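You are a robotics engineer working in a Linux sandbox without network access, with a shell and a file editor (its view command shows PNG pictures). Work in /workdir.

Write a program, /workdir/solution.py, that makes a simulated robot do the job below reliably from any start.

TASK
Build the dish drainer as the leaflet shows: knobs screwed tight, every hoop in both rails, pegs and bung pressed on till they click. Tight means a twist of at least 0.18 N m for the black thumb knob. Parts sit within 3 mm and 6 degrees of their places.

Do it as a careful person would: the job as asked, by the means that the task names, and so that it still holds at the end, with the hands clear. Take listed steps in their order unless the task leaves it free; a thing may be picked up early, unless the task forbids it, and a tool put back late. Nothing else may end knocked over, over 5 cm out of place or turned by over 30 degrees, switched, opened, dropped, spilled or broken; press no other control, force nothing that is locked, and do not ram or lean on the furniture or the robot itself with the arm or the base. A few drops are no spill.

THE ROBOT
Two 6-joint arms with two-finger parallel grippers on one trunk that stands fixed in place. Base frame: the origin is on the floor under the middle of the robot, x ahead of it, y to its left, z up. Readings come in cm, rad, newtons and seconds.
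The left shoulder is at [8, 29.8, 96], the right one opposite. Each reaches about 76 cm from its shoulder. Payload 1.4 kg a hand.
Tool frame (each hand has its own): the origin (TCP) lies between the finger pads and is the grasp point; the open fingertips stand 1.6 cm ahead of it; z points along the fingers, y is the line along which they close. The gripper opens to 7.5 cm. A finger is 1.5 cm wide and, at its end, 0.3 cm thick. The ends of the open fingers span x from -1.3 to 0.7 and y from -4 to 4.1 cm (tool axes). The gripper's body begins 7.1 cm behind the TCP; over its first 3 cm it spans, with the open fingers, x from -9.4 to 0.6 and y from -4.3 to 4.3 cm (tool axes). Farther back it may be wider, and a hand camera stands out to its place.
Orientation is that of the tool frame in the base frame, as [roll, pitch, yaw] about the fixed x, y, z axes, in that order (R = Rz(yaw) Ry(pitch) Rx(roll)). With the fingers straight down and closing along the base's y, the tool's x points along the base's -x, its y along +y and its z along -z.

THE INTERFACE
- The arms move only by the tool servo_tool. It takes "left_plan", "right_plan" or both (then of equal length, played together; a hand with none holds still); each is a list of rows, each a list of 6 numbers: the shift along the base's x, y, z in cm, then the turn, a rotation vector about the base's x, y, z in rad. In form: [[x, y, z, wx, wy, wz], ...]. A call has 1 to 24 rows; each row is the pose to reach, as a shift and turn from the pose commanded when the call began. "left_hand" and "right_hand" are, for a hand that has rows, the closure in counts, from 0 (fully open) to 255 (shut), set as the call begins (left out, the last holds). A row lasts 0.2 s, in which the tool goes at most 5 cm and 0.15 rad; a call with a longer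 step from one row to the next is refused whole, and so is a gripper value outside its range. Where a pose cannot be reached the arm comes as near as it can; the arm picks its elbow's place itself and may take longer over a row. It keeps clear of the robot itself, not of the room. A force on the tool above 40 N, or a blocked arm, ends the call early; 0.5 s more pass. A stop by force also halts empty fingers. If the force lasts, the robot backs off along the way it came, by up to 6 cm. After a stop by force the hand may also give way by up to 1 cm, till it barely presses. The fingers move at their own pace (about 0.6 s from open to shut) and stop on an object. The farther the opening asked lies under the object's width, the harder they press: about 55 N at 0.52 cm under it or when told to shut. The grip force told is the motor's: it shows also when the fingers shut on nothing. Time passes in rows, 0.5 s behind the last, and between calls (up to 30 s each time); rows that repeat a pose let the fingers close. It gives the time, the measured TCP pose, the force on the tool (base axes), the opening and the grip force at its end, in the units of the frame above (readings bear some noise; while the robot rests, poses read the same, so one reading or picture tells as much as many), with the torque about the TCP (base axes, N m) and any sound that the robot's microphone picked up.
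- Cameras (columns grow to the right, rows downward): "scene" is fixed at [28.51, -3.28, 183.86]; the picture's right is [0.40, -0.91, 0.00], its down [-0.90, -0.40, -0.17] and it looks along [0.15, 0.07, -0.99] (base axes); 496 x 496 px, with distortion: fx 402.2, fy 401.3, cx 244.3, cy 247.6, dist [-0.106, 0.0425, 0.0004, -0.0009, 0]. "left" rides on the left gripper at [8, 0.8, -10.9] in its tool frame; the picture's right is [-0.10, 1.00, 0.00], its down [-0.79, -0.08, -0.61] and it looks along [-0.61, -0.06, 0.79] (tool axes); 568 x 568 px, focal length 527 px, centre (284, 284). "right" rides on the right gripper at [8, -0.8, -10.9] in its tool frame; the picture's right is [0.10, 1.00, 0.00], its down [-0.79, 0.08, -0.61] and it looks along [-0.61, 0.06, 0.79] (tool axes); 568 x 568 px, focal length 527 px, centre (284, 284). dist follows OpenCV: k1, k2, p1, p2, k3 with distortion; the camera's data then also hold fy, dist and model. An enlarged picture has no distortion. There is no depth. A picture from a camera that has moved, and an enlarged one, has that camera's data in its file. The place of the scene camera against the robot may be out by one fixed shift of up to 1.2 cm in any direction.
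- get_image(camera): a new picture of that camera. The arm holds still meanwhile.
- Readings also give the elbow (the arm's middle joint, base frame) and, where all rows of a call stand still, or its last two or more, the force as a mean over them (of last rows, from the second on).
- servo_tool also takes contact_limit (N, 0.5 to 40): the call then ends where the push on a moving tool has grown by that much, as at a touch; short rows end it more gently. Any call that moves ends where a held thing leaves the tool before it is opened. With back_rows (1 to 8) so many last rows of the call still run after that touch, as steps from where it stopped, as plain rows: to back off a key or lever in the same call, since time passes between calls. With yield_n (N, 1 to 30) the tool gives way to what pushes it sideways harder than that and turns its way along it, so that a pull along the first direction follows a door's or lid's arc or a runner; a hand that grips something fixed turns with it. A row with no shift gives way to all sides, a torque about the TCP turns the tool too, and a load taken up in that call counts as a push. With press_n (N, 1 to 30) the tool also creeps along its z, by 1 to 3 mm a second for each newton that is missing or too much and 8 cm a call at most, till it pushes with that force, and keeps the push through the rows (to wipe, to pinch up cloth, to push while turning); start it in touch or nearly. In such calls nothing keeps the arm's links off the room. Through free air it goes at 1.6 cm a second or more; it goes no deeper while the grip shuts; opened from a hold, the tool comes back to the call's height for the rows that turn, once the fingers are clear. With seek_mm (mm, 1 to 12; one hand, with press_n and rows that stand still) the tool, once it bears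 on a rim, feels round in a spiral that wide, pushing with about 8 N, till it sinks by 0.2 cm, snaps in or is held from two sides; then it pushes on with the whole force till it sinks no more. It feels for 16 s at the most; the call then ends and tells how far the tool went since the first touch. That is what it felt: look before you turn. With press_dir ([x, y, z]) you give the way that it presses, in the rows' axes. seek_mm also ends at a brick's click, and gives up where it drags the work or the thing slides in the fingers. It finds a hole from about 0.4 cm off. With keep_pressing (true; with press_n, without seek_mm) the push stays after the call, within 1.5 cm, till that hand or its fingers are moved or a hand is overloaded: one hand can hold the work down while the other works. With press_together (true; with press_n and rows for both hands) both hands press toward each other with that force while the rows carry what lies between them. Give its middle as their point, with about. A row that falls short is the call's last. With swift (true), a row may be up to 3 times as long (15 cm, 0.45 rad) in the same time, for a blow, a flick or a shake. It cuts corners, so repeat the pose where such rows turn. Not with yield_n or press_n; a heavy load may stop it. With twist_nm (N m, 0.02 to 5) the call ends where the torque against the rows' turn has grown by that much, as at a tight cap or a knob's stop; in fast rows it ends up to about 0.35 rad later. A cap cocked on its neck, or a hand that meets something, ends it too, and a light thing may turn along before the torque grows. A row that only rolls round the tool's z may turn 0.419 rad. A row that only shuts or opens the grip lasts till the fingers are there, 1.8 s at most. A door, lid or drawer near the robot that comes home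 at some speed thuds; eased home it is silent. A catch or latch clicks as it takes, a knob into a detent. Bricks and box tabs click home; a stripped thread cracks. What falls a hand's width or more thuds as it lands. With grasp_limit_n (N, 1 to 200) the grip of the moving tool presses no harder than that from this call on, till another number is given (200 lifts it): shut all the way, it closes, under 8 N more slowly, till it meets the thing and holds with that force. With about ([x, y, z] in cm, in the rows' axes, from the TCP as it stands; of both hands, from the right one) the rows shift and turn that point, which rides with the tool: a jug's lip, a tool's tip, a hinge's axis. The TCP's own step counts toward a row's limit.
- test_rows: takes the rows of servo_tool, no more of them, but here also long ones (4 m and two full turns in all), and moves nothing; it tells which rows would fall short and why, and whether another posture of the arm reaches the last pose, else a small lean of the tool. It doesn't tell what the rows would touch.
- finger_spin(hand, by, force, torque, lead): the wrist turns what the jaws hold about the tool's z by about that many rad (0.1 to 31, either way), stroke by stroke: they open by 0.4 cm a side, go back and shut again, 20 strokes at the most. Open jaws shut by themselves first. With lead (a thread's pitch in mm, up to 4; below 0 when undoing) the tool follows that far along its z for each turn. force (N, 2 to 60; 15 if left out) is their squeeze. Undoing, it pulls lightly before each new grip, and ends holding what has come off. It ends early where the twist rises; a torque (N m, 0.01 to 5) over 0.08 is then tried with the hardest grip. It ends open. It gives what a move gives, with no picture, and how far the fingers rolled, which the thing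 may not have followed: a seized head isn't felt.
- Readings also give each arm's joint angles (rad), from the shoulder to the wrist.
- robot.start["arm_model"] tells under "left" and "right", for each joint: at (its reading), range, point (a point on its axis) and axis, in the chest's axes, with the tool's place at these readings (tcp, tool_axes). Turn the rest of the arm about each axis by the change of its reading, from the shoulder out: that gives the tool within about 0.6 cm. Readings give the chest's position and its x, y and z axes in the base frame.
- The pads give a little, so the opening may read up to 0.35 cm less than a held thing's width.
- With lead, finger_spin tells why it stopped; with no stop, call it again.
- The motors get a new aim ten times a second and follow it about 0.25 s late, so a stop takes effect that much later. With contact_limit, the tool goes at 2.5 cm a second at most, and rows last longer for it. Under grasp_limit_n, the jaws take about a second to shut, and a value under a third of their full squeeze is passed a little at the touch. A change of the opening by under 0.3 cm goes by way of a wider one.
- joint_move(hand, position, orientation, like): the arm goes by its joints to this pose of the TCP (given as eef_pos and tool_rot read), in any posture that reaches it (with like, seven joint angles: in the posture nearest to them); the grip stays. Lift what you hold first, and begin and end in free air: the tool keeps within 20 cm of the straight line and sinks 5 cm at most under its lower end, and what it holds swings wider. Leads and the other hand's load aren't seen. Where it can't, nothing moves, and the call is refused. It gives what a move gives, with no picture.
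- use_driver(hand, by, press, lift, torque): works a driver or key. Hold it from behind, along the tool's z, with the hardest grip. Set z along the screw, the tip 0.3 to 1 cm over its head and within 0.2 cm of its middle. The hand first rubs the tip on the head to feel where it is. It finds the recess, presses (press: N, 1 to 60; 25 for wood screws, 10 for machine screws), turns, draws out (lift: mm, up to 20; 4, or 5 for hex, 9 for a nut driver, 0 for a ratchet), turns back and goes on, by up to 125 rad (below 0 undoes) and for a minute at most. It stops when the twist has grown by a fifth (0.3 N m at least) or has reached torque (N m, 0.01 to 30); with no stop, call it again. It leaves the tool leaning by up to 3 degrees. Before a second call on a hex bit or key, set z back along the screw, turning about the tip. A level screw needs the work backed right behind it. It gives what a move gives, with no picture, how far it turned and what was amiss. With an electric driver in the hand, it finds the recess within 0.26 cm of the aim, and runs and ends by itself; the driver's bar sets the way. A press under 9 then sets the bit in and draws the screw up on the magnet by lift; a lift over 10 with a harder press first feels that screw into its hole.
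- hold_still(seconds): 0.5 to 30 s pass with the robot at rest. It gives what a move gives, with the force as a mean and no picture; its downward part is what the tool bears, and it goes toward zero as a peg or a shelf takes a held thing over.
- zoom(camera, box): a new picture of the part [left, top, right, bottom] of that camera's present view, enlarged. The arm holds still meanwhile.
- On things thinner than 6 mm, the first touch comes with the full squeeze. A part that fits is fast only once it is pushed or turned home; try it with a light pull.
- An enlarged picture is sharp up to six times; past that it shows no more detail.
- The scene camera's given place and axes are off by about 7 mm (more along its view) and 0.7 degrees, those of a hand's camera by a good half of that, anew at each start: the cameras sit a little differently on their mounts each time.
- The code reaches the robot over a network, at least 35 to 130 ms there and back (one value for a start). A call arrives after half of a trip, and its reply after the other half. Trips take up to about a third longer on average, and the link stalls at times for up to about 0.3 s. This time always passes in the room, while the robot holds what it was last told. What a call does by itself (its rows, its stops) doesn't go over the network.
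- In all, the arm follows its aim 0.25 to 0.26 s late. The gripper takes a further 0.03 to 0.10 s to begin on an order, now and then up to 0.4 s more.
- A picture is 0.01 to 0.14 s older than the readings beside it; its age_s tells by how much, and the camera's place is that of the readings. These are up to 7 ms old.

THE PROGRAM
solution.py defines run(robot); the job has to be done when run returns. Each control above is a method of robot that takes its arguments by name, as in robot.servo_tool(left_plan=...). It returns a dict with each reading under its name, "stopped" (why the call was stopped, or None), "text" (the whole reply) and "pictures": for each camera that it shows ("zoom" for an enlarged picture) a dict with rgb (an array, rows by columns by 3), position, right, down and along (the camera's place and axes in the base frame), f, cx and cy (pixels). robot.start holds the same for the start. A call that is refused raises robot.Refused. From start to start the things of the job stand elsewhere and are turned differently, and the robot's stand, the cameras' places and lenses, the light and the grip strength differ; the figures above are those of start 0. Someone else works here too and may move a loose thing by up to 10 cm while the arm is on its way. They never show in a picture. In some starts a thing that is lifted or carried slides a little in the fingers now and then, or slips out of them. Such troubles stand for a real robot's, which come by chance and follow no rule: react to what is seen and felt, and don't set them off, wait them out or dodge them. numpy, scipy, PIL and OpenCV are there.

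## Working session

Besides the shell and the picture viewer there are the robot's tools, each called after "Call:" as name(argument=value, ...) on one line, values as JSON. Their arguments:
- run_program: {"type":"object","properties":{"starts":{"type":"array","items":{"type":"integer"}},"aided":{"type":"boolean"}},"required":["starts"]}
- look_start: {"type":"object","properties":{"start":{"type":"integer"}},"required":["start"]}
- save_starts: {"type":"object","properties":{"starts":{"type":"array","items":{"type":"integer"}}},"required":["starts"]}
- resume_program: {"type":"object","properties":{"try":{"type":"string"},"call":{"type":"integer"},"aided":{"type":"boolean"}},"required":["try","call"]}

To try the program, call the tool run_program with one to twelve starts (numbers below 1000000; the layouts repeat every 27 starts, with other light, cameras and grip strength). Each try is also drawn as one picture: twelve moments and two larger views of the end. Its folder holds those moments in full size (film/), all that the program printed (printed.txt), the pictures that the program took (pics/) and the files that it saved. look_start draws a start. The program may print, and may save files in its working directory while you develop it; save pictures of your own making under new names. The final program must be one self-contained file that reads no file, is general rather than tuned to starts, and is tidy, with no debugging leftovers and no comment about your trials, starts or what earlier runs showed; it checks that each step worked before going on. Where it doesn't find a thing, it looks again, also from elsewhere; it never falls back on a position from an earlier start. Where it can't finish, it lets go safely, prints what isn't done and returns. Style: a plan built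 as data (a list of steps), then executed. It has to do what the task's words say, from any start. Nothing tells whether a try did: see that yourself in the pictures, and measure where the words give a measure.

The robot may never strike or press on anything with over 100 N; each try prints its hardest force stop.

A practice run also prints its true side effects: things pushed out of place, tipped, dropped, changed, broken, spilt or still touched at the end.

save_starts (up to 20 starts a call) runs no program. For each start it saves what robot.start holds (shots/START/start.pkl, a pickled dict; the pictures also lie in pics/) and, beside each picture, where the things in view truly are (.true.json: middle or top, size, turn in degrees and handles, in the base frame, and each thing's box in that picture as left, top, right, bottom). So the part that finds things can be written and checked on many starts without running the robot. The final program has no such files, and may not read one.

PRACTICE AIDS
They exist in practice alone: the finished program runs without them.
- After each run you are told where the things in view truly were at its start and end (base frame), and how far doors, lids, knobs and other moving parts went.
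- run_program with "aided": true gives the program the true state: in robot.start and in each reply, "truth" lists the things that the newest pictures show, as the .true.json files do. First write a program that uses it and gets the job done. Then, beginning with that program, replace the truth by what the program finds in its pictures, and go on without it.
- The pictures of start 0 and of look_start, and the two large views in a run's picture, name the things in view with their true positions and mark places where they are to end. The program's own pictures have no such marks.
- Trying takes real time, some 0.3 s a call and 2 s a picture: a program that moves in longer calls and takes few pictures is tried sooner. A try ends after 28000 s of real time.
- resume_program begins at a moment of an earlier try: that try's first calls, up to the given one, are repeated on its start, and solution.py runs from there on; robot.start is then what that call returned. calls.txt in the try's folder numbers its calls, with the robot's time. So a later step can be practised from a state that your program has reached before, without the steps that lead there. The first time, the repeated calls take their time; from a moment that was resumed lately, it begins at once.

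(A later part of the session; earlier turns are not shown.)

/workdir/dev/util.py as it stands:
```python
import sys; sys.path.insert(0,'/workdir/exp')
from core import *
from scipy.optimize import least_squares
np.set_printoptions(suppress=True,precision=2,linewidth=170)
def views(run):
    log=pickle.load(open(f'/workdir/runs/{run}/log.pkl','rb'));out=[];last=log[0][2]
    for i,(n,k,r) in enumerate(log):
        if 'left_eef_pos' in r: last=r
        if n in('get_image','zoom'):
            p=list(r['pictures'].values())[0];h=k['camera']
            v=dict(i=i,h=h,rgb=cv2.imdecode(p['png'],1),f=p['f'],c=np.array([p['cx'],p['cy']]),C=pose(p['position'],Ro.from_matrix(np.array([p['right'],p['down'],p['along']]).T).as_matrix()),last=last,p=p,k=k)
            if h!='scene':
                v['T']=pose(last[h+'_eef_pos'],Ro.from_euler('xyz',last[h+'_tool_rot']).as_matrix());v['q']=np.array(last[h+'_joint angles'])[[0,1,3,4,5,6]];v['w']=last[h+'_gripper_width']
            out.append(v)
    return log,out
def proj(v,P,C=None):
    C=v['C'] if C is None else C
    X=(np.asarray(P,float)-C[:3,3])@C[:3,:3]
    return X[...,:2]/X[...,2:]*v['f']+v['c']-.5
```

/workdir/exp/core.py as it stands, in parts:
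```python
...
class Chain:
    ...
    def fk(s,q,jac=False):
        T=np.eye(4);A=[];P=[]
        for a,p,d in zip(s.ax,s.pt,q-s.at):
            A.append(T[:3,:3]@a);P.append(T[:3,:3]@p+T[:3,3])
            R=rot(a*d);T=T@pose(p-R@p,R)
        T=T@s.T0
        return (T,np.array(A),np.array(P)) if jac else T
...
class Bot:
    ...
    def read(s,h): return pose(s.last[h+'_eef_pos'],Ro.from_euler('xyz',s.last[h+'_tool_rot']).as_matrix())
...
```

View /workdir/tmp/a.png

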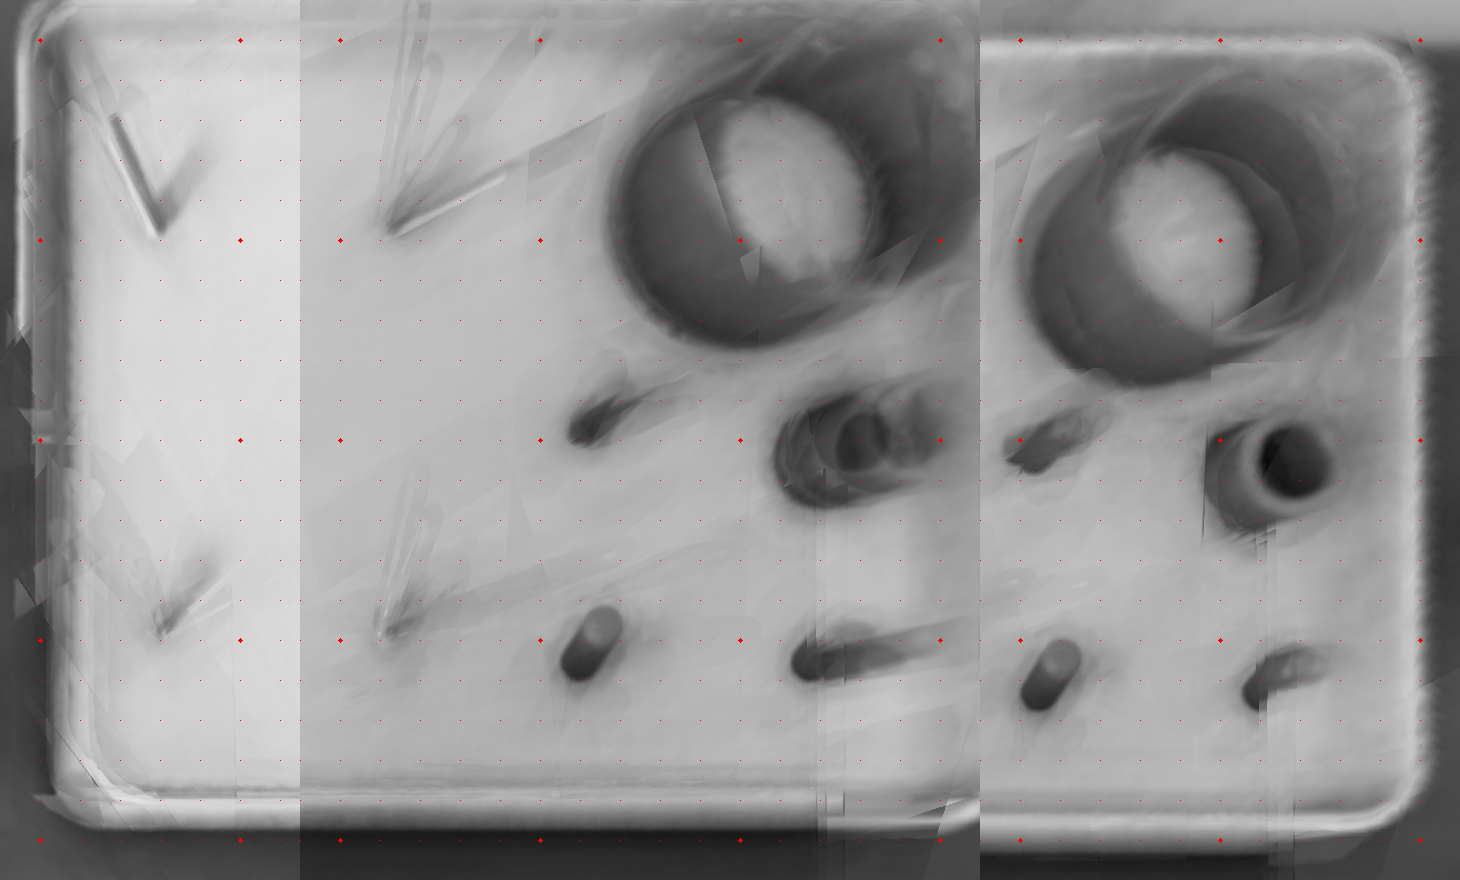

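```bash
mkdir -p /workdir/src; cd /workdir/src; cat > a_geometry.py <<'EOF'
"""Builds the dish drainer of the leaflet with two arms and their hand cameras.

Lengths are in cm and poses are 4 x 4 matrices. The arms first calibrate
themselves on the drainer's base; from then on every part is measured by fitting
its outline to a picture, before it is gripped, in the hand and in its place.
"""
import itertools
from collections import namedtuple

import cv2
import numpy as np
from scipy.ndimage import maximum_filter1d
from scipy.optimize import least_squares, linear_sum_assignment
from scipy.spatial import ConvexHull
from scipy.spatial.transform import Rotation

# ---------------------------------------------------------------- geometry

X, Y, Z = np.eye(3)
DEG = np.pi / 180
norm = np.linalg.norm


def rot(vector):
    return cv2.Rodrigues(np.asarray(vector, float))[0]


def rotvec(matrix):
    return cv2.Rodrigues(np.ascontiguousarray(matrix[:3, :3]))[0].ravel()


def pose(position=(0, 0, 0), rotation=np.eye(3)):
    result = np.eye(4)
    result[:3, :3], result[:3, 3] = rotation, position
    return result


def turn(vector, about=(0, 0, 0)):
    """The motion that turns by a rotation vector about a point."""
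    rotation = rot(vector)
    return pose(about - rotation @ about, rotation)


def inv(T):
    return pose(-T[:3, :3].T @ T[:3, 3], T[:3, :3].T)


def apply(T, points):
    return np.asarray(points, float) @ T[:3, :3].T + T[:3, 3]


def unit(vector):
    return vector / (norm(vector, axis=-1, keepdims=True) + 1e-12)


def angle(a, b):
    return np.arccos(np.clip(unit(a) @ unit(b), -1, 1))


def swing(a, b):
    """The shortest rotation vector that takes direction a to direction b."""
    axis = np.cross(a, b)
    if norm(axis) < 1e-9:
        axis = np.cross(a, X if abs(a[0]) < 0.9 else Y)
    return unit(axis) * angle(a, b)


def change(start, end):
    """Shift and turn, in the outer axes, from one pose to another."""
    return np.r_[end[:3, 3] - start[:3, 3], rotvec(end[:3, :3] @ start[:3, :3].T)]


def changed(T, step):
    return pose(T[:3, 3] + step[:3], rot(step[3:]) @ T[:3, :3])


def between(start, end, shift=4.0, twist=0.14):
    """Evenly spaced poses after start, up to end."""
    step = change(start, end)
    count = int(max(norm(step[:3]) / shift, norm(step[3:]) / twist)) + 1
    return [changed(start, step * k / count) for k in range(1, count + 1)]


def downward(yaw=0.0, pitch=0.0, roll=0.0):
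    """Tool axes with the fingers down; pitch leans the tips away from the camera."""
    return rot(Z * yaw * DEG) @ rot(X * roll * DEG) @ rot(Y * (180 - pitch) * DEG)


def circle(radius, z, x=0.0, y=0.0, count=48):
    a = np.arange(count) * 2 * np.pi / count
    return np.c_[x + radius * np.cos(a), y + radius * np.sin(a), np.full(count, z)]


class Solid:
    """A convex body: the hull of some points, with a coarser hull for quick tests."""

    def __init__(self, points, coarse=None):
        self.points = np.array(points, float)
        hull = ConvexHull(self.points if coarse is None else coarse)
        self.faces = np.unique(hull.equations.round(4), axis=0)
        self.middle = (self.points.min(0) + self.points.max(0)) / 2
        self.radius = norm(self.points - self.middle, axis=1).max()
        self.triangles = hull.points[hull.simplices]

    def distance(self, points):
        """How far points lie outside (negative inside); never too large."""
        return (points @ self.faces[:, :3].T + self.faces[:, 3]).max(-1)

    def crossed(self, eye, points, margin, reach):
        """Which lines of sight meet the body within reach times their length."""
        rate = (points - eye) @ self.faces[:, :3].T + 1e-12
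        at = (margin - self.faces[:, :3] @ eye - self.faces[:, 3]) / rate
        enter = np.where(rate < 0, at, 0).max(1)
        leave = np.where(rate > 0, at, np.inf).min(1)
        return np.maximum(enter, 0) < np.minimum(leave, reach)

    def skin(self, spacing):
        """Points spread over the surface."""
        found = [self.triangles.reshape(-1, 3)]
        for corners in self.triangles:
            n = int(norm(corners - np.roll(corners, 1, 0), axis=1).max() / spacing) + 1
            shares = [(i, j, n - i - j) for i in range(n + 1) for j in range(n + 1 - i)]
            found.append(np.array(shares) @ corners / n)
        found = np.vstack(found)
        return found[np.unique(np.floor(found / spacing), axis=0, return_index=True)[1]]


def lathe(profile, x=0.0, y=0.0):
    """A round body from (radius, height) pairs."""
    return Solid(*(np.vstack([circle(r, z, x, y, n) for r, z in profile]) for n in (48, 16)))


def block(xs, ys, zs):
    along = np.linspace(*ys, int(abs(ys[1] - ys[0]) / 4) + 2)
    return Solid(list(itertools.product(xs, along, zs)))


EOF
cat > c_vision.py <<'EOF'
# ---------------------------------------------------------------- pictures

Fit = namedtuple("Fit", "pose information support count")


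class View:
    """A picture with the pose of its camera and the robot's own bodies in it."""

    def __init__(self, picture, camera, hidden_by=()):
        self.rgb = cv2.GaussianBlur(picture["rgb"].astype(np.float32), (0, 0), 0.7)
        self.f = picture["f"]
        self.centre = np.array([picture["cx"], picture["cy"]]) - 0.5
        self.size = np.array(self.rgb.shape[1::-1])
        self.camera = camera
        self.hidden_by = list(hidden_by)
        self.cues = {}

    @property
    def eye(self):
        return self.camera[:3, 3]

    def depth(self, points):
        return (points - self.eye) @ self.camera[:3, 2]

    def project(self, points):
        local = (points - self.eye) @ self.camera[:3, :3]
        return local[..., :2] / np.maximum(local[..., 2:], 0.1) * self.f + self.centre

    def ray(self, pixels):
        flat = (np.asarray(pixels) - self.centre) / self.f
        return flat @ self.camera[:3, :2].T + self.camera[:3, 2]

    def at_height(self, pixels, z):
        ray = self.ray(pixels)
        return self.eye + ray * (z - self.eye[2]) / np.minimum(ray[..., 2:], -1e-3)

    def shows(self, points, border=3):
        pixels = self.project(points)
        return ((pixels > border) & (pixels < self.size - 1 - border)).all(-1)

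    def cue(self, name):
        """A picture in which the named material is brighter than its surroundings."""
        if name not in self.cues:
            r, g, b = cv2.split(np.log(self.rgb + 12))
            self.cues[name] = {
                "any": lambda: cv2.merge([r, g, b]),
                "light": lambda: (2 * r + g + b) / 4,
                "dark": lambda: -np.maximum(r, b),
                "wood": lambda: 0.8 * r - 0.6 * b,
                "teal": lambda: g - 0.4 * r - 0.6 * b,
                "red": lambda: (r - g) / 2,
            }[name]()
        return self.cues[name]

    def sample(self, image, pixels):
        pixels = pixels.astype(np.float32)
        return cv2.remap(image, pixels[..., 0], pixels[..., 1], cv2.INTER_LINEAR,
                         borderMode=cv2.BORDER_REPLICATE)

    def contrast(self, cue, pixels, normals, span):
        """How sharply the cue falls, pixel by pixel along each normal."""
        line = pixels[:, None] + normals[:, None] * np.arange(-span - 1, span + 2)[:, None]
        side = normals[:, None, ::-1] * [1.2, -1.2]
        values = sum(self.sample(self.cue(cue), line + side * k) for k in (-1, 0, 1)) / 3
        fall = values[:, :-2] - values[:, 2:]
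        return norm(fall, axis=2) / 1.5 if cue == "any" else np.maximum(fall, 0)


def hidden(eye, points, bodies, reach=1.0):
    """Which points are covered by bodies, given as (solid, pose, margin)."""
    covered = np.zeros(len(points), bool)
    sight = unit(points - eye)
    for solid, T, margin in bodies:
        to_middle = apply(T, solid.middle) - eye
        off_line = to_middle @ to_middle - (sight @ to_middle) ** 2
        near = (off_line < (solid.radius + margin + 0.1) ** 2) & ~covered
        if near.any():
            back = inv(T)
            covered[near] = solid.crossed(apply(back, eye), apply(back, points[near]),
                                          margin, reach)
    return covered


def outline(view, points):
    """Samples of the outline of a convex set of points: places and outward normals."""
    points = points[view.depth(points) > 1.5]
    nothing = np.zeros((0, 3)), np.zeros((0, 2))
    if len(points) < 3:
        return nothing
    pixels = view.project(points)
    if (pixels.max(0) < 0).any() or (pixels.min(0) > view.size).any():
        return nothing
    first = cv2.convexHull(pixels.astype(np.float32), returnPoints=False).ravel()
    second = np.roll(first, -1)
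    sides = pixels[second] - pixels[first]
    ends = np.r_[0, np.cumsum(norm(sides, axis=1))]
    count = int(2.5 * np.sqrt(ends[-1]) + ends[-1] / 30) + 1
    at = (np.arange(count) + 0.5) * ends[-1] / count
    k = np.searchsorted(ends, at) - 1
    share = (at - ends[k]) / (ends[k + 1] - ends[k])
    a, b = points[first[k]], points[second[k]]
    share = share * view.depth(a) / (share * view.depth(a) + (1 - share) * view.depth(b))
    places = a + (b - a) * share[:, None]
    keep = view.shows(places)
    return places[keep], unit(sides[k][keep, ::-1] * [1, -1])


def visible_edges(shape, T, view, bodies):
    """The edges of a shape that a view shows: places, normals and cues."""
    eye = apply(inv(T), view.eye)
    places, normals, cues = [np.zeros((0, 3))], [np.zeros((0, 2))], []
    for edge in shape.edges:
        if edge.facing is not None and unit(eye - edge.points.mean(0)) @ edge.facing < 0.15:
            continue
        points, across = outline(view, apply(T, edge.points))
        others = [(s, T, -0.02) for s in shape.solids if s.points is not edge.points]
        keep = ~hidden(view.eye, points, others, 9.0 if edge.merges else 0.995)
        if edge.lowest is not None:
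            keep &= apply(inv(T), points)[:, 2] > edge.lowest
        places.append(points[keep])
        normals.append(across[keep])
        cues += [edge.cue] * keep.sum()
    places, normals = np.vstack(places), np.vstack(normals)
    keep = ~hidden(view.eye, places, view.hidden_by + list(bodies))
    return places[keep], normals[keep], np.array(cues, str)[keep]


def edge_peaks(contrast, keep=4):
    """Offsets and weights of the sharpest edges on each search line."""
    left, mid, right = contrast[:, :-2], contrast[:, 1:-1], contrast[:, 2:]
    height = np.where((mid >= left) & (mid > right), mid, 0)
    offset = 0.5 * (left - right) / np.minimum(left - 2 * mid + right, -1e-6)
    offset = np.clip(offset, -1, 1) + np.arange(mid.shape[1]) - mid.shape[1] // 2
    weight = height ** 2 / (height ** 2 + 0.08 ** 2)
    weight *= height / (maximum_filter1d(height, 9, axis=1) + 1e-6)
    best = np.argsort(-weight, axis=1)[:, :keep]
    return np.take_along_axis(offset, best, 1), np.take_along_axis(weight, best, 1)


def edge_evidence(shape, T, frame, spread, views, bodies):
    """For each edge sample: pixels per unit of motion in frame, and the edges near it."""
    gains, offsets, weights = [np.zeros((0, 6))], [np.zeros((0, 4))], [np.zeros((0, 4))]
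    for view in views:
        places, normals, cues = visible_edges(shape, T, view, bodies)
        pixels = view.project(places)
        slope = -(normals * (pixels - view.centre)).sum(1)
        push = np.c_[normals * view.f, slope] / view.depth(places)[:, None]
        push = push @ view.camera[:3, :3].T @ frame[:3, :3]
        gain = np.c_[push, np.cross(apply(inv(frame), places), push)]
        for cue in np.unique(cues):
            mine = cues == cue
            span = int(min(6 + 3 * np.median(norm(gain[mine] * spread, axis=1)), 110))
            offset, weight = edge_peaks(view.contrast(cue, pixels[mine], normals[mine], span))
            gains.append(gain[mine])
            offsets.append(offset)
            weights.append(weight)
    return np.vstack(gains), np.vstack(offsets), np.vstack(weights)


def settle_on_edges(gains, offsets, weights, starts, widths, mean):
    """Pulls each start (in units of the prior) onto the edges; returns the best one."""
    x = starts
    outer = (gains[:, :, None] * gains[:, None]).reshape(-1, 36)
    for width in widths:
        miss = offsets - (x @ gains.T)[..., None]
        match = weights * np.exp(-0.5 * (miss / width) ** 2)
        share = match / (match.sum(2, keepdims=True) + 0.2) / (2.5 * width) ** 2
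        information = (share.sum(2) @ outer).reshape(-1, 6, 6)
        pull = (share * offsets).sum(2) @ gains + mean
        x = np.linalg.solve(information + np.eye(6), pull[..., None])[..., 0]
    best = np.argmax(match.max(2).sum(1) - ((x - mean) ** 2).sum(1))
    return x[best], information[best], match[best].max(1).mean()


def fit(shape, guess, views, spread, bodies=(), frame=None):
    """Moves a shape from a guess onto the edges in the views.

    spread says how far the guess may be off, along and about the axes of frame
    (by default the world's axes at the shape's origin). The support of the result
    is the share of the expected edges that the pictures confirm.
    """
    frame = pose(guess[:3, 3]) if frame is None else frame
    spread = np.array(spread, float) * [1, 1, 1, DEG, DEG, DEG]
    total, T = np.zeros(6), guess
    for scale in (1.0, 0.15, 0.0, 0.0):
        gains, offsets, weights = edge_evidence(shape, T, frame, spread * scale, views, bodies)
        if len(gains) < 12:
            return Fit(guess, np.zeros((6, 6)), 0.0, len(gains))
        gains = gains * spread
        starts = np.zeros((1, 6))
        if scale:
            starts = np.r_[starts, np.random.default_rng(0).normal(0, 1.2 * scale, (47, 6))]
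        widest = max(2.0, 0.5 * scale * np.median(norm(gains, axis=1)))
        widths = np.r_[np.geomspace(widest, 1.0, 9), 1.0]
        x, information, support = settle_on_edges(gains, offsets, weights, starts, widths, -total)
        total += x
        step = x * spread
        T = frame @ pose(step[:3], rot(step[3:])) @ inv(frame) @ T
        frame = frame @ pose(step[:3])
    return Fit(T, information / np.outer(spread, spread), support, len(gains))


EOF
cd ../dev; cat > lib.py <<'EOF'
import glob,pickle,sys,time
def load(g,which='abcdefghij'):
    for f in sorted(glob.glob('/workdir/src/*.py')):
        if f.split('/')[-1][0] in which: exec(compile(open(f).read(),f,'exec'),g)
    g['np'].set_printoptions(suppress=True,precision=2,linewidth=170)
    exec(compile(open('/workdir/dev/draw.py').read(),'draw','exec'),g)
EOF
cat > draw.py <<'EOF'
def overlay(view,items,bodies=(),scale=1,crop=False,text=''):
    im=cv2.resize(np.clip(view.rgb,0,255).astype(np.uint8),None,fx=scale,fy=scale,interpolation=cv2.INTER_CUBIC);U=[]
    for shape,T,col in items:
        P,N,c=visible_edges(shape,T,view,bodies);u=(view.project(P)+.5)*scale-.5;U.append(u)
        for a in u: cv2.circle(im,tuple(int(round(x*16)) for x in a),12,col,-1,cv2.LINE_AA,4)
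    U=np.vstack(U) if U else []
    if crop and len(U):
        c=(U.min(0)+U.max(0))/2;r=int(min((U.max(0)-U.min(0)).max()*.6+12,im.shape[0]/2));c=np.clip(c,r,im.shape[0]-r).astype(int)
        im=im[c[1]-r:c[1]+r,c[0]-r:c[0]+r]
    if crop: im=cv2.resize(im,(crop,crop),interpolation=cv2.INTER_AREA)
    im=np.ascontiguousarray(im)
    if text: cv2.putText(im,text,(3,12),0,.42,(0,0,0),3);cv2.putText(im,text,(3,12),0,.42,(255,255,0),1)
    return im
def sheet(ims,cols,path='/workdir/tmp/a.png'):
    ims=list(ims)
    while len(ims)%cols: ims.append(ims[0]*0)
    cv2.imwrite(path,np.vstack([np.hstack(ims[i:i+cols]) for i in range(0,len(ims),cols)])[...,::-1])
EOF
cat > measure.py <<'EOF'
# fits shape parameters together with one pose per picture
from scipy.sparse import lil_matrix
def sdist(view,pts,u):
    pts=pts[view.depth(pts)>1.5];px=view.project(pts);h=px[cv2.convexHull(px.astype(np.float32),returnPoints=False).ravel()]
    n=unit((np.roll(h,-1,0)-h)[:,::-1]*[1,-1]);return (u@n.T-(h*n).sum(1)).max(1)
def measure(make,par,obs,spans=(8,5,3,3),fixed=(),ps=.3,psig=(.5,.5,.5,.02,.02,.02)):
    names=[k for k in par if k not in fixed];p0=np.array([par[k] for k in names],float);n=len(names);x=np.r_[p0,np.zeros(6*len(obs))];cache={}
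    def shp(x):
        k=x[:n].tobytes()
        if k not in cache: cache[k]=make(**{**par,**dict(zip(names,x[:n]))})
        return cache[k]
    for span in spans:
        S=shp(x);E=[]
        for i,(view,T0) in enumerate(obs):
            T=changed(T0,x[n+6*i:n+6*i+6])
            for j,e in enumerate(S.edges):
                P,N,c=visible_edges(namedtuple('S','edges solids')([e],S.solids),T,view,[])
                if len(P)<3: continue
                u=view.project(P);o,w=edge_peaks(view.contrast(e.cue,u,N,span+1),1);ok=w[:,0]>.35
                if ok.sum(): E.append((i,j,(u+N*o)[ok]))
        def f(x):
            S=shp(x);Ts=[changed(T,x[n+6*i:n+6*i+6]) for i,(v,T) in enumerate(obs)]
            return np.concatenate([sdist(obs[i][0],apply(Ts[i],S.edges[j].points),u) for i,j,u in E]+[(x[:n]-p0)/ps,x[n:]/np.tile(psig,len(obs))])
        m=sum(len(e[2]) for e in E);A=lil_matrix((m+len(x),len(x)));A[:m,:n]=1;k=0
        for i,j,u in E: A[k:k+len(u),n+6*i:n+6*i+6]=1;k+=len(u)
        for i in range(len(x)): A[m+i,i]=1
        from scipy.optimize._numdiff import approx_derivative
        for it in range(3):
            r=f(x);J=approx_derivative(f,x,method='2-point',abs_step=1e-4,f0=r,sparsity=A).toarray();w=1/(1+(r/(span/6))**2);w[m:]=1
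            H=J.T@(J*w[:,None]);x=x-np.linalg.solve(H,J.T@(w*r))
        cache.clear()
    print('median',np.median(abs(r[:m])),m);sd=np.sqrt(np.diag(np.linalg.inv(H)))
    print(', '.join(f'{k}={v:.3f}'+('?' if s>.05 else '') for k,v,s in zip(names,x,sd)))
    return shp(x),[changed(T,x[n+6*i:n+6*i+6]) for i,(v,T) in enumerate(obs)]
Edge=namedtuple('Edge','points cue facing merges lowest',defaults=(None,False,None))
Sh=namedtuple('Sh','solids edges')
def rough_fingers(T,w):
    return [(Solid([[x,s*(w/2+y),z] for x,y,z in[(.6,0,1.6),(-.5,0,1.6),(.6,.3,1.6),(-.5,.3,1.6),(.6,0,-7),(-9.3,0,-7),(.6,2.9,-5.3),(-9.3,2.9,-5.3),(-9.3,0,-5.3),(.6,2.9,-7)]]),T,.5) for s in(1,-1)]+[(block((-9,.7),(-7,7),(-12,-5.8)),T,.4)]
def mkview(v,C):
    return View(dict(v['p'],rgb=v['rgb']),C,rough_fingers(C@inv(v['C'])@v['T'],v['w']))
EOF
cat > m_base.py <<'EOF'
from lib import *
import util
load(globals(),'ac');exec(open('measure.py').read())
V=pickle.load(open('../tmp/pnp9.pkl','rb'))
def rr(a,b,r,z): return np.vstack([circle(r,z,sx*(a-r),sy*(b-r),32) for sx in(1,-1) for sy in np.linspace(-1,1,9)])
def make(a,b,r,zr,fl,sx,sy1,sy2,sr,st,p1x,p1y,p2x,p2y,p3x,p3y,pr,pt,pc,rx,ry,ro,ri,rt,dx,dy,do,di,dt,ox,oy,oa,rl,rw,hr,he,e1):
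    studs=[lathe([(sr,fl),(sr,st-.15),(sr-.12,st)],s*sx,y) for s in(1,-1) for y in(sy1,sy2)]
    pins=[lathe([(pr,fl),(pr,pt-pc),(pr-pc,pt)],x,y) for x,y in((p1x,p1y),(p2x,p2y),(p3x,p3y))]
    ring=lathe([(ro,fl),(ro,rt)],rx,ry);dr=lathe([(do,fl),(do,dt)],dx,dy)
    walls=[block((s*(a-.4),s*a),(-b+1,b-1),(0,zr)) for s in(1,-1)]+[block((-a+1,a-1),(s*(b-.4),s*b),(0,zr)) for s in(1,-1)]
    E=[Edge(rr(a,b,r,zr),'light')]+[Edge(s.points,'any') for s in studs]+[Edge(s.points,'dark') for s in pins+[ring,dr]]+[Edge(circle(ri,rt,rx,ry),'any'),Edge(circle(di,dt,dx,dy),'dark')]
    E[0]=Edge(np.r_[rr(a,b,r,zr),rr(a,b,r,0)],'light',lowest=zr-.01)
    for x in(-14.5,-20.5):
        T=pose([ox,oy,0],rot(Z*oa*.1))@pose([x,5,0])
        E+=[Edge(apply(T,circle(he if abs(y)>10 else hr,2,0,y)),'dark') for y in(-e1,-7.5,-4.5,-1.5,1.5,4.5,7.5,e1)]+[Edge(apply(T,block((-rw,rw),(-rl,rl),(0,2)).points),'wood')]
    return Sh(studs+pins+[ring,dr]+walls,E)
par=dict(a=9.8,b=19.8,r=2,zr=1.7,fl=.6,sx=5,sy1=17,sy2=-6,sr=.3,st=3.7,p1x=0,p1y=-11,p2x=-5.8,p2y=-10.8,p3x=-5.8,p3y=-16.6,pr=.5,pt=2,pc=.12,rx=5.4,ry=-14.8,ro=3.35,ri=3.05,rt=2,dx=-.5,dy=-16.8,do=1.4,di=.9,dt=1.5,ox=0,oy=0,oa=0,rl=12.8,rw=1.2,hr=.35,he=.35,e1=11.5)
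B=pose([51.9,4.3,74.7]);S=make(**par)
obs=[(mkview(v,v['Ct']),B) for v in V[:4]+V[8:]]
log,W=util.views('005_start9');log,W2=util.views('006_start9')
ch=util.Chain(log[0][2]['arm_model']['right'],np.array([0,0,96.]))
for v in [w for w in W if w['h']=='right'][5::2]+[w for w in W2 if w['h']=='right'][:4]:
    C=pose([1.97,-.47,-.51])@ch.fk(v['q']+np.radians([-0.11,2.3,-2.2,5.98,0.06,-1.61]))@inv(v['T'])@v['C']@pose([.17,-.07,-.94],rot(np.radians([0,.12,-.5])))
    view=mkview(v,C);t=time.time();F=fit(S,B,[view],[.5,.5,.5,1,1,1]);print(round(F.support,2),F.count,round(time.time()-t,2),end=' | ')
    if F.support>.3: obs.append((view,F.pose))
S,Ts=measure(make,par,obs)
sheet([overlay(obs[i][0],[(S,Ts[i],(255,0,0))]) for i in(0,15,-4)],3)
EOF
time python3 m_base.py
```

```text
0.54 339 0.11 | 0.66 469 0.12 | 0.65 434 0.1 | 0.66 445 0.11 | 0.67 463 0.12 | 0.68 501 0.13 | 0.67 495 0.13 | 0.61 313 0.1 | 0.63 357 0.09 | 0.63 439 0.12 | 0.59 326 0.1 | 0.6 318 0.1 | 0.59 311 0.09 | 0.6 115 0.07 | 0.53 286 0.08 | 0.67 401 0.1 | 0.58 444 0.11 | 0.39 330 0.08 | 0.32 223 0.06 | 0.33 265 0.07 | 0.33 326 0.08 | median 0.36070296885546327 12818
a=9.796, b=19.812, r=1.638?, zr=1.517, fl=0.623, sx=5.001, sy1=16.860, sy2=-5.951, sr=0.134, st=3.924, p1x=0.006, p1y=-10.823, p2x=-5.783, p2y=-10.833, p3x=-5.760, p3y=-16.527, pr=0.455, pt=1.864, pc=-0.044, rx=5.149, ry=-14.602, ro=3.272, ri=3.089, rt=1.982, dx=-0.490, dy=-16.811, do=1.453, di=0.913, dt=1.291, ox=0.025, oy=-0.024, oa=0.011, rl=12.844, rw=1.231, hr=0.274, he=0.278, e1=11.503
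real	0m28.085s
user	0m28.184s
sys	0m1.038s
```

View /workdir/tmp/a.png

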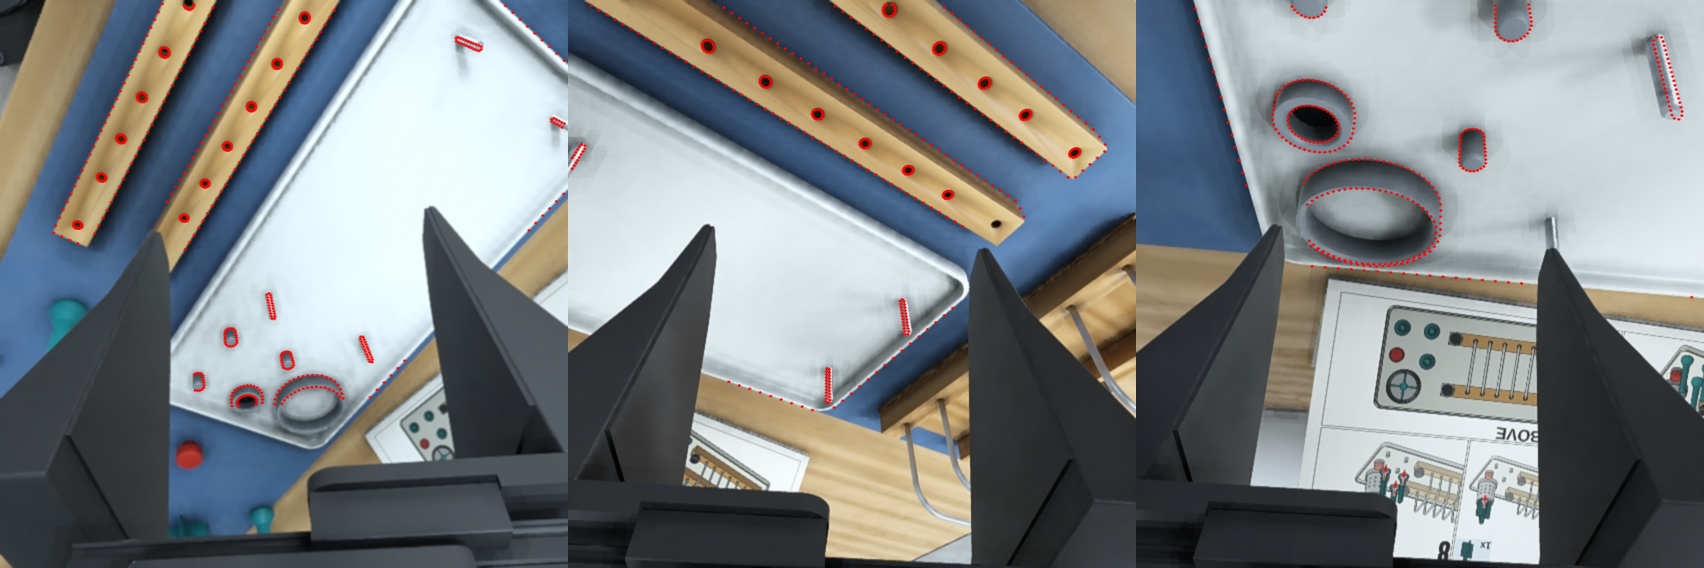

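```bash
cd /workdir/dev; python3 - <<'EOF'
p='../src/c_vision.py';s=open(p).read()
a=s.index('    def contrast(');b=s.index('def hidden(')
s=s[:a]+'''    def edges_near(self, cue, pixels, normals, span, keep=4):
        """Offsets along each normal, and weights, of the edges where the cue falls."""
        line = pixels[:, None] + normals[:, None] * np.arange(-span - 2, span + 3)[:, None]
        side = normals[:, None, ::-1] * [1.2, -1.2]
        colour, value = (sum(self.sample(image, line + side * k) for k in (-1, 0, 1)) / 3
                         for image in (self.rgb, self.cue(cue)))
        slope = norm(colour[:, :-2] - colour[:, 2:], axis=2)
        left, mid, right = slope[:, :-2], slope[:, 1:-1], slope[:, 2:]
        offset = 0.5 * (left - right) / np.minimum(left - 2 * mid + right, -1e-6)
        offset = np.clip(offset, -1, 1) + np.arange(-span, span + 1)
        fall = value[:, 1:-3] - value[:, 3:-1]
        fall = norm(fall, axis=2) / 1.5 if cue == "any" else np.maximum(fall, 0)
        fall = fall * ((mid >= left) & (mid > right))
        weight = fall ** 2 / (fall ** 2 + 0.06 ** 2)
        weight *= fall / (maximum_filter1d(fall, 9, axis=1) + 1e-6)
        best = np.argsort(-weight, axis=1)[:, :keep]
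        return np.take_along_axis(offset, best, 1), np.take_along_axis(weight, best, 1)


'''+s[b:]
a=s.index('def edge_peaks(');b=s.index('def edge_evidence(');s=s[:a]+s[b:]
s=s.replace('edge_peaks(view.contrast(cue, pixels[mine], normals[mine], span))','view.edges_near(cue, pixels[mine], normals[mine], span)')
open(p,'w').write(s)
s=open('measure.py').read().replace('edge_peaks(view.contrast(e.cue,u,N,span+1),1)','view.edges_near(e.cue,u,N,span,1)');open('measure.py','w').write(s)
s=open('m_base.py').read()
s=s.replace("Edge(s.points,'any') for s in studs","Edge(s.points,'dark') for s in studs").replace("rr(a,b,r,0)],'light',lowest=zr-.01)","rr(a,b,r,zb)],'light')").replace(',e1):',',e1,zb):')
s=s.replace("B=pose(","par.update(r=1.65,zr=1.5,p1y=-10.8,p3y=-16.5,rx=5.2,ry=-14.65,do=1.5,dt=1.3,hr=.32,he=.32,zb=0)\nB=pose(")
s=s.replace("[:4]:","[:1]:").replace("[.5,.5,.5,1,1,1]);print(round(F.support,2),F.count,round(time.time()-t,2),end=' | ')","[1,1,1,2,2,2]);print(round(F.support,2),end=' ')").replace("(0,15,-4)","(0,15,-1)").replace("measure(make,par,obs)","measure(make,par,obs,(8,5,3,3,3),fixed=('sr',))")
s=s.replace("S,Ts=measure","""for k in(3,6):
    v=W2[k];view=mkview(v,v['C'] if k==3 else obs[-1][0].camera);F=fit(S,B,[view],[1,1,1,2,2,2] if k==6 else [.5,.5,.3,.7,.7,.7]);print(F.support)
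    for z in W2[k+1:k+3+(k==6)]:
        vz=mkview(z,view.camera);G=fit(S,F.pose,[vz],[.1,.1,.1,.1,.1,.1]);obs.append((vz,G.pose));print('z',G.support)
S,Ts=measure""").replace("(0,15,-1)","(15,-5,-1)")
open('m_base.py','w').write(s)
EOF
time python3 m_base.py
```

```text
0.65 0.76 0.74 0.79 0.77 0.79 0.79 0.65 0.77 0.78 0.75 0.68 0.67 0.61 0.56 0.75 0.67 0.56 0.7880548447130765
z 0.6350668597500536
z 0.6962566574115081
0.10432026941550512
z 0.012922379473761082
z 0.015163016003028384
z 0.12614085627053917
median 0.2167832979687887 13620
a=9.762, b=19.798, r=1.603, zr=1.556, fl=0.632, sx=4.991, sy1=16.986, sy2=-5.985, st=3.739, p1x=0.007, p1y=-10.795, p2x=-5.781, p2y=-10.803, p3x=-5.771, p3y=-16.511, pr=0.470, pt=1.879, pc=-0.027, rx=5.134, ry=-14.559, ro=3.229, ri=2.963, rt=1.820, dx=-0.588, dy=-16.789, do=1.378, di=0.924, dt=1.420, ox=0.026, oy=0.016, oa=0.002, rl=12.813, rw=1.193, hr=0.300, he=0.300, e1=11.505, zb=0.476
real	0m36.153s
user	0m35.993s
sys	0m1.053s
```

View /workdir/tmp/a.png

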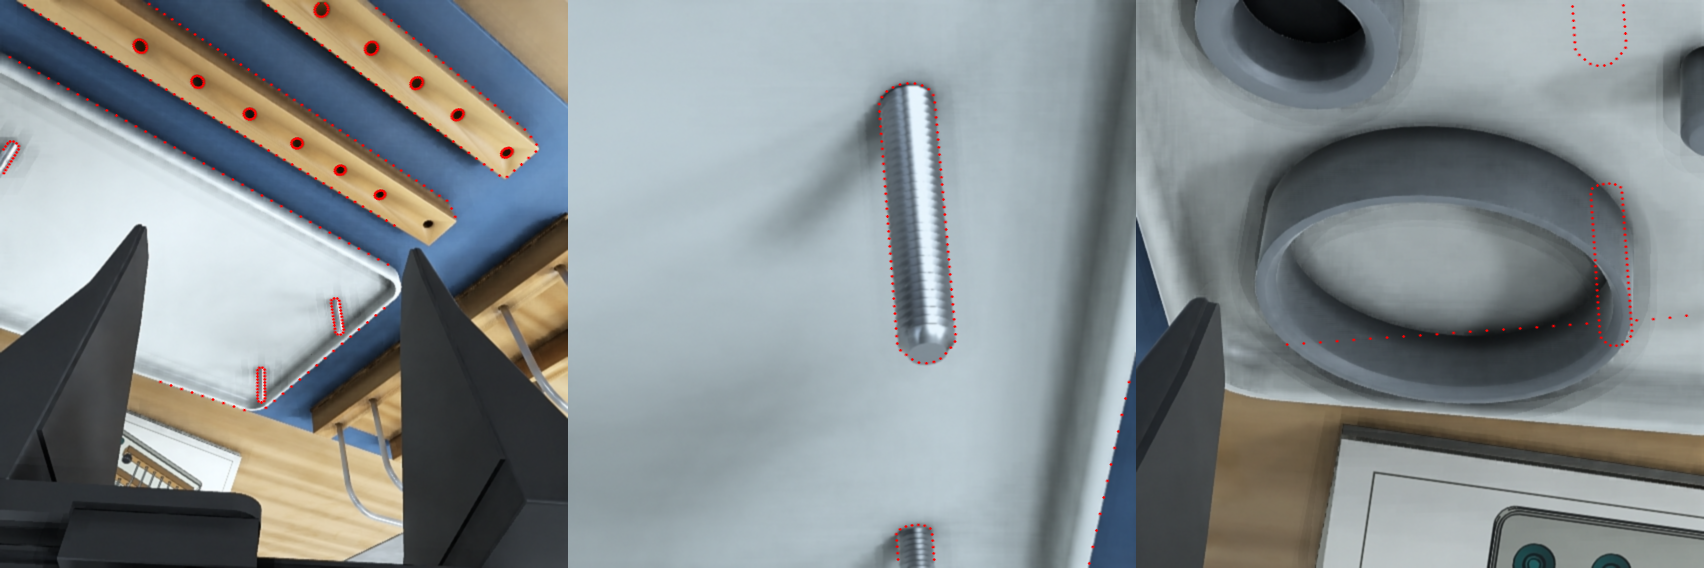

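```bash
cd /workdir/dev; python3 - <<'EOF'
s=open('m_base.py').read()
s=s.replace("for k in(3,6):","cam6=obs[-1][0].camera\nfor k in(3,6):").replace("else obs[-1][0].camera","else cam6").replace("rr(a,b,r,zb)","rr(a-tb,b-tb,r,zb)").replace(",zb):",",zb,tb):").replace("zb=0)","zb=0.3,tb=.1,ro=3.25,ri=3,rt=1.85,dx=-.6)").replace("do=1.5,dt=1.3","do=1.4,dt=1.4").replace("(15,-5,-1)","(-7,-2,-1)")
open('m_base.py','w').write(s)
EOF
python3 m_base.py; cp ../tmp/a.png ../tmp/b.png
cat > m_parts.py <<'EOF'
from lib import *
import util
load(globals(),'ac');exec(open('measure.py').read())
log,W=util.views('006_start9');ch=util.Chain(log[0][2]['arm_model']['right'],np.array([0,0,96.]))
def vw(v):
    return mkview(v,pose([1.97,-.47,-.51])@ch.fk(v['q']+np.radians([-0.11,2.3,-2.2,5.98,0.06,-1.61]))@inv(v['T'])@v['C']@pose([.17,-.07,-.94],rot(np.radians([0,.12,-.5]))))
ims=[]
def do(make,par,ks,T,fixed,sp=[1,1,.2,.5,.5,4]):
    obs=[]
    for k in ks:
        v=vw(W[k]);T0=T
        for _ in range(2): F=fit(make(**par),T0,[v],sp);T0=F.pose
        print(k,round(F.support,2),F.pose[:3,3]);obs.append((v,F.pose));T=F.pose
    S,Ts=measure(make,par,obs,(20,14,10,6,4,3),fixed,psig=(1,1,1,.005,.005,.1));ims.append(overlay(obs[-1][0],[(S,Ts[-1],(255,255,0))],crop=426))
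def sh(L,cue): return Sh(L,[Edge(s.points,cue,None,True) for s in L])
do(lambda r0,z0,r1,z1,z2,r2,h:sh([lathe([(r0,0),(r0,z0),(r1,z1)]),lathe([(r1,z1-.2),(r1,z2),(r2,h)])],'teal'),dict(r0=1.45,z0=.7,r1=.7,z1=2.2,z2=8.9,r2=.45,h=9.4),[16,17],pose([33.9,-11,74.7]),('h',))
do(lambda r0,z0,r1,z1,r2,h,c:sh([lathe([(r0-c,0),(r0,c),(r0,z0+.1)]),lathe([(r1,z0),(r1,z1),(r2,h)])],'red'),dict(r0=.9,z0=.7,r1=1.3,z1=1.8,r2=1.1,h=2,c=.1),[10,12],pose(vw(W[12]).at_height(np.array([210,280]),76)-[0,0,1.3]),('r1',))
do(lambda a,t,z0,c,r1,z2,r2,h:sh([Solid([[x*k+y*(1-k),y*k+x*(1-k),z] for x0,z in((a-c,0),(a,c),(a,z0)) for x in(x0,-x0) for y in(t,-t)]) for k in(0,1)]+[lathe([(r1,z0-.2),(r1,z2),(r2,h)])],'teal'),dict(a=2.5,t=.12,z0=7.2,c=.4,r1=.75,z2=9.5,r2=.55,h=9.8),[13,15],pose([56.3,-33.9,74.7],rot(Z*-48*DEG)),('h',))
do(lambda r,ri,h:Sh([lathe([(r,0),(r,h)])],[Edge(lathe([(r,0),(r,h)]).points,'any'),Edge(circle(ri,h),'dark')]),dict(r=2.9,ri=2.7,h=8),[13,14],pose([42.2,-28.4,74.7]),('h',))
sheet(ims,4)
cv2.imwrite('../tmp/a.png',np.vstack([cv2.imread('../tmp/b.png'),cv2.imread('../tmp/a.png')]))
EOF
python3 m_parts.py
```

```text
0.71 0.76 0.81 0.79 0.86 0.87 0.86 0.75 0.93 0.84 0.81 0.72 0.72 0.76 0.67 0.82 0.77 0.58 0.7879799849711044
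z 0.6352479681496127
z 0.6959076962497813
0.5814585351743868
z 0.42346053494012004
z 0.2861491050630163
z 0.33615710158298373
median 0.2123205410577924 14227
a=9.777, b=19.796, r=1.556, zr=1.554, fl=0.642, sx=4.990, sy1=16.981, sy2=-5.991, st=3.746, p1x=0.005, p1y=-10.800, p2x=-5.782, p2y=-10.806, p3x=-5.774, p3y=-16.510, pr=0.472, pt=1.882, pc=-0.025, rx=5.161, ry=-14.572, ro=3.259, ri=2.923, rt=1.853, dx=-0.526, dy=-16.801, do=1.435, di=0.926, dt=1.334, ox=0.028, oy=0.009, oa=0.002, rl=12.814, rw=1.193, hr=0.300, he=0.301, e1=11.505, zb=0.426, tb=0.047
16 0.64 [ 34.04 -10.83  75.03]
17 0.33 [ 33.96 -10.83  75.08]
median 0.45640879809701573 221
r0=1.502, z0=0.469, r1=0.741, z1=1.916, z2=8.823, r2=0.458
10 0.84 [ 50.51 -21.78  74.37]
12 0.64 [ 50.43 -21.76  74.33]
median 0.10037163974220675 151
r0=0.899, z0=0.856, z1=1.808, r2=1.114, h=1.996, c=0.148
13 0.56 [ 56.92 -34.11  74.8 ]
15 0.45 [ 56.65 -34.1   74.87]
median 0.1320210989211148 177
a=2.556, t=0.109, z0=7.244, c=0.328?, r1=0.702, z2=9.510?, r2=0.692
13 0.66 [ 42.44 -28.68  75.09]
14 0.64 [ 42.42 -28.69  75.07]
median 0.48232382163087095 328
r=3.054, ri=2.633
```

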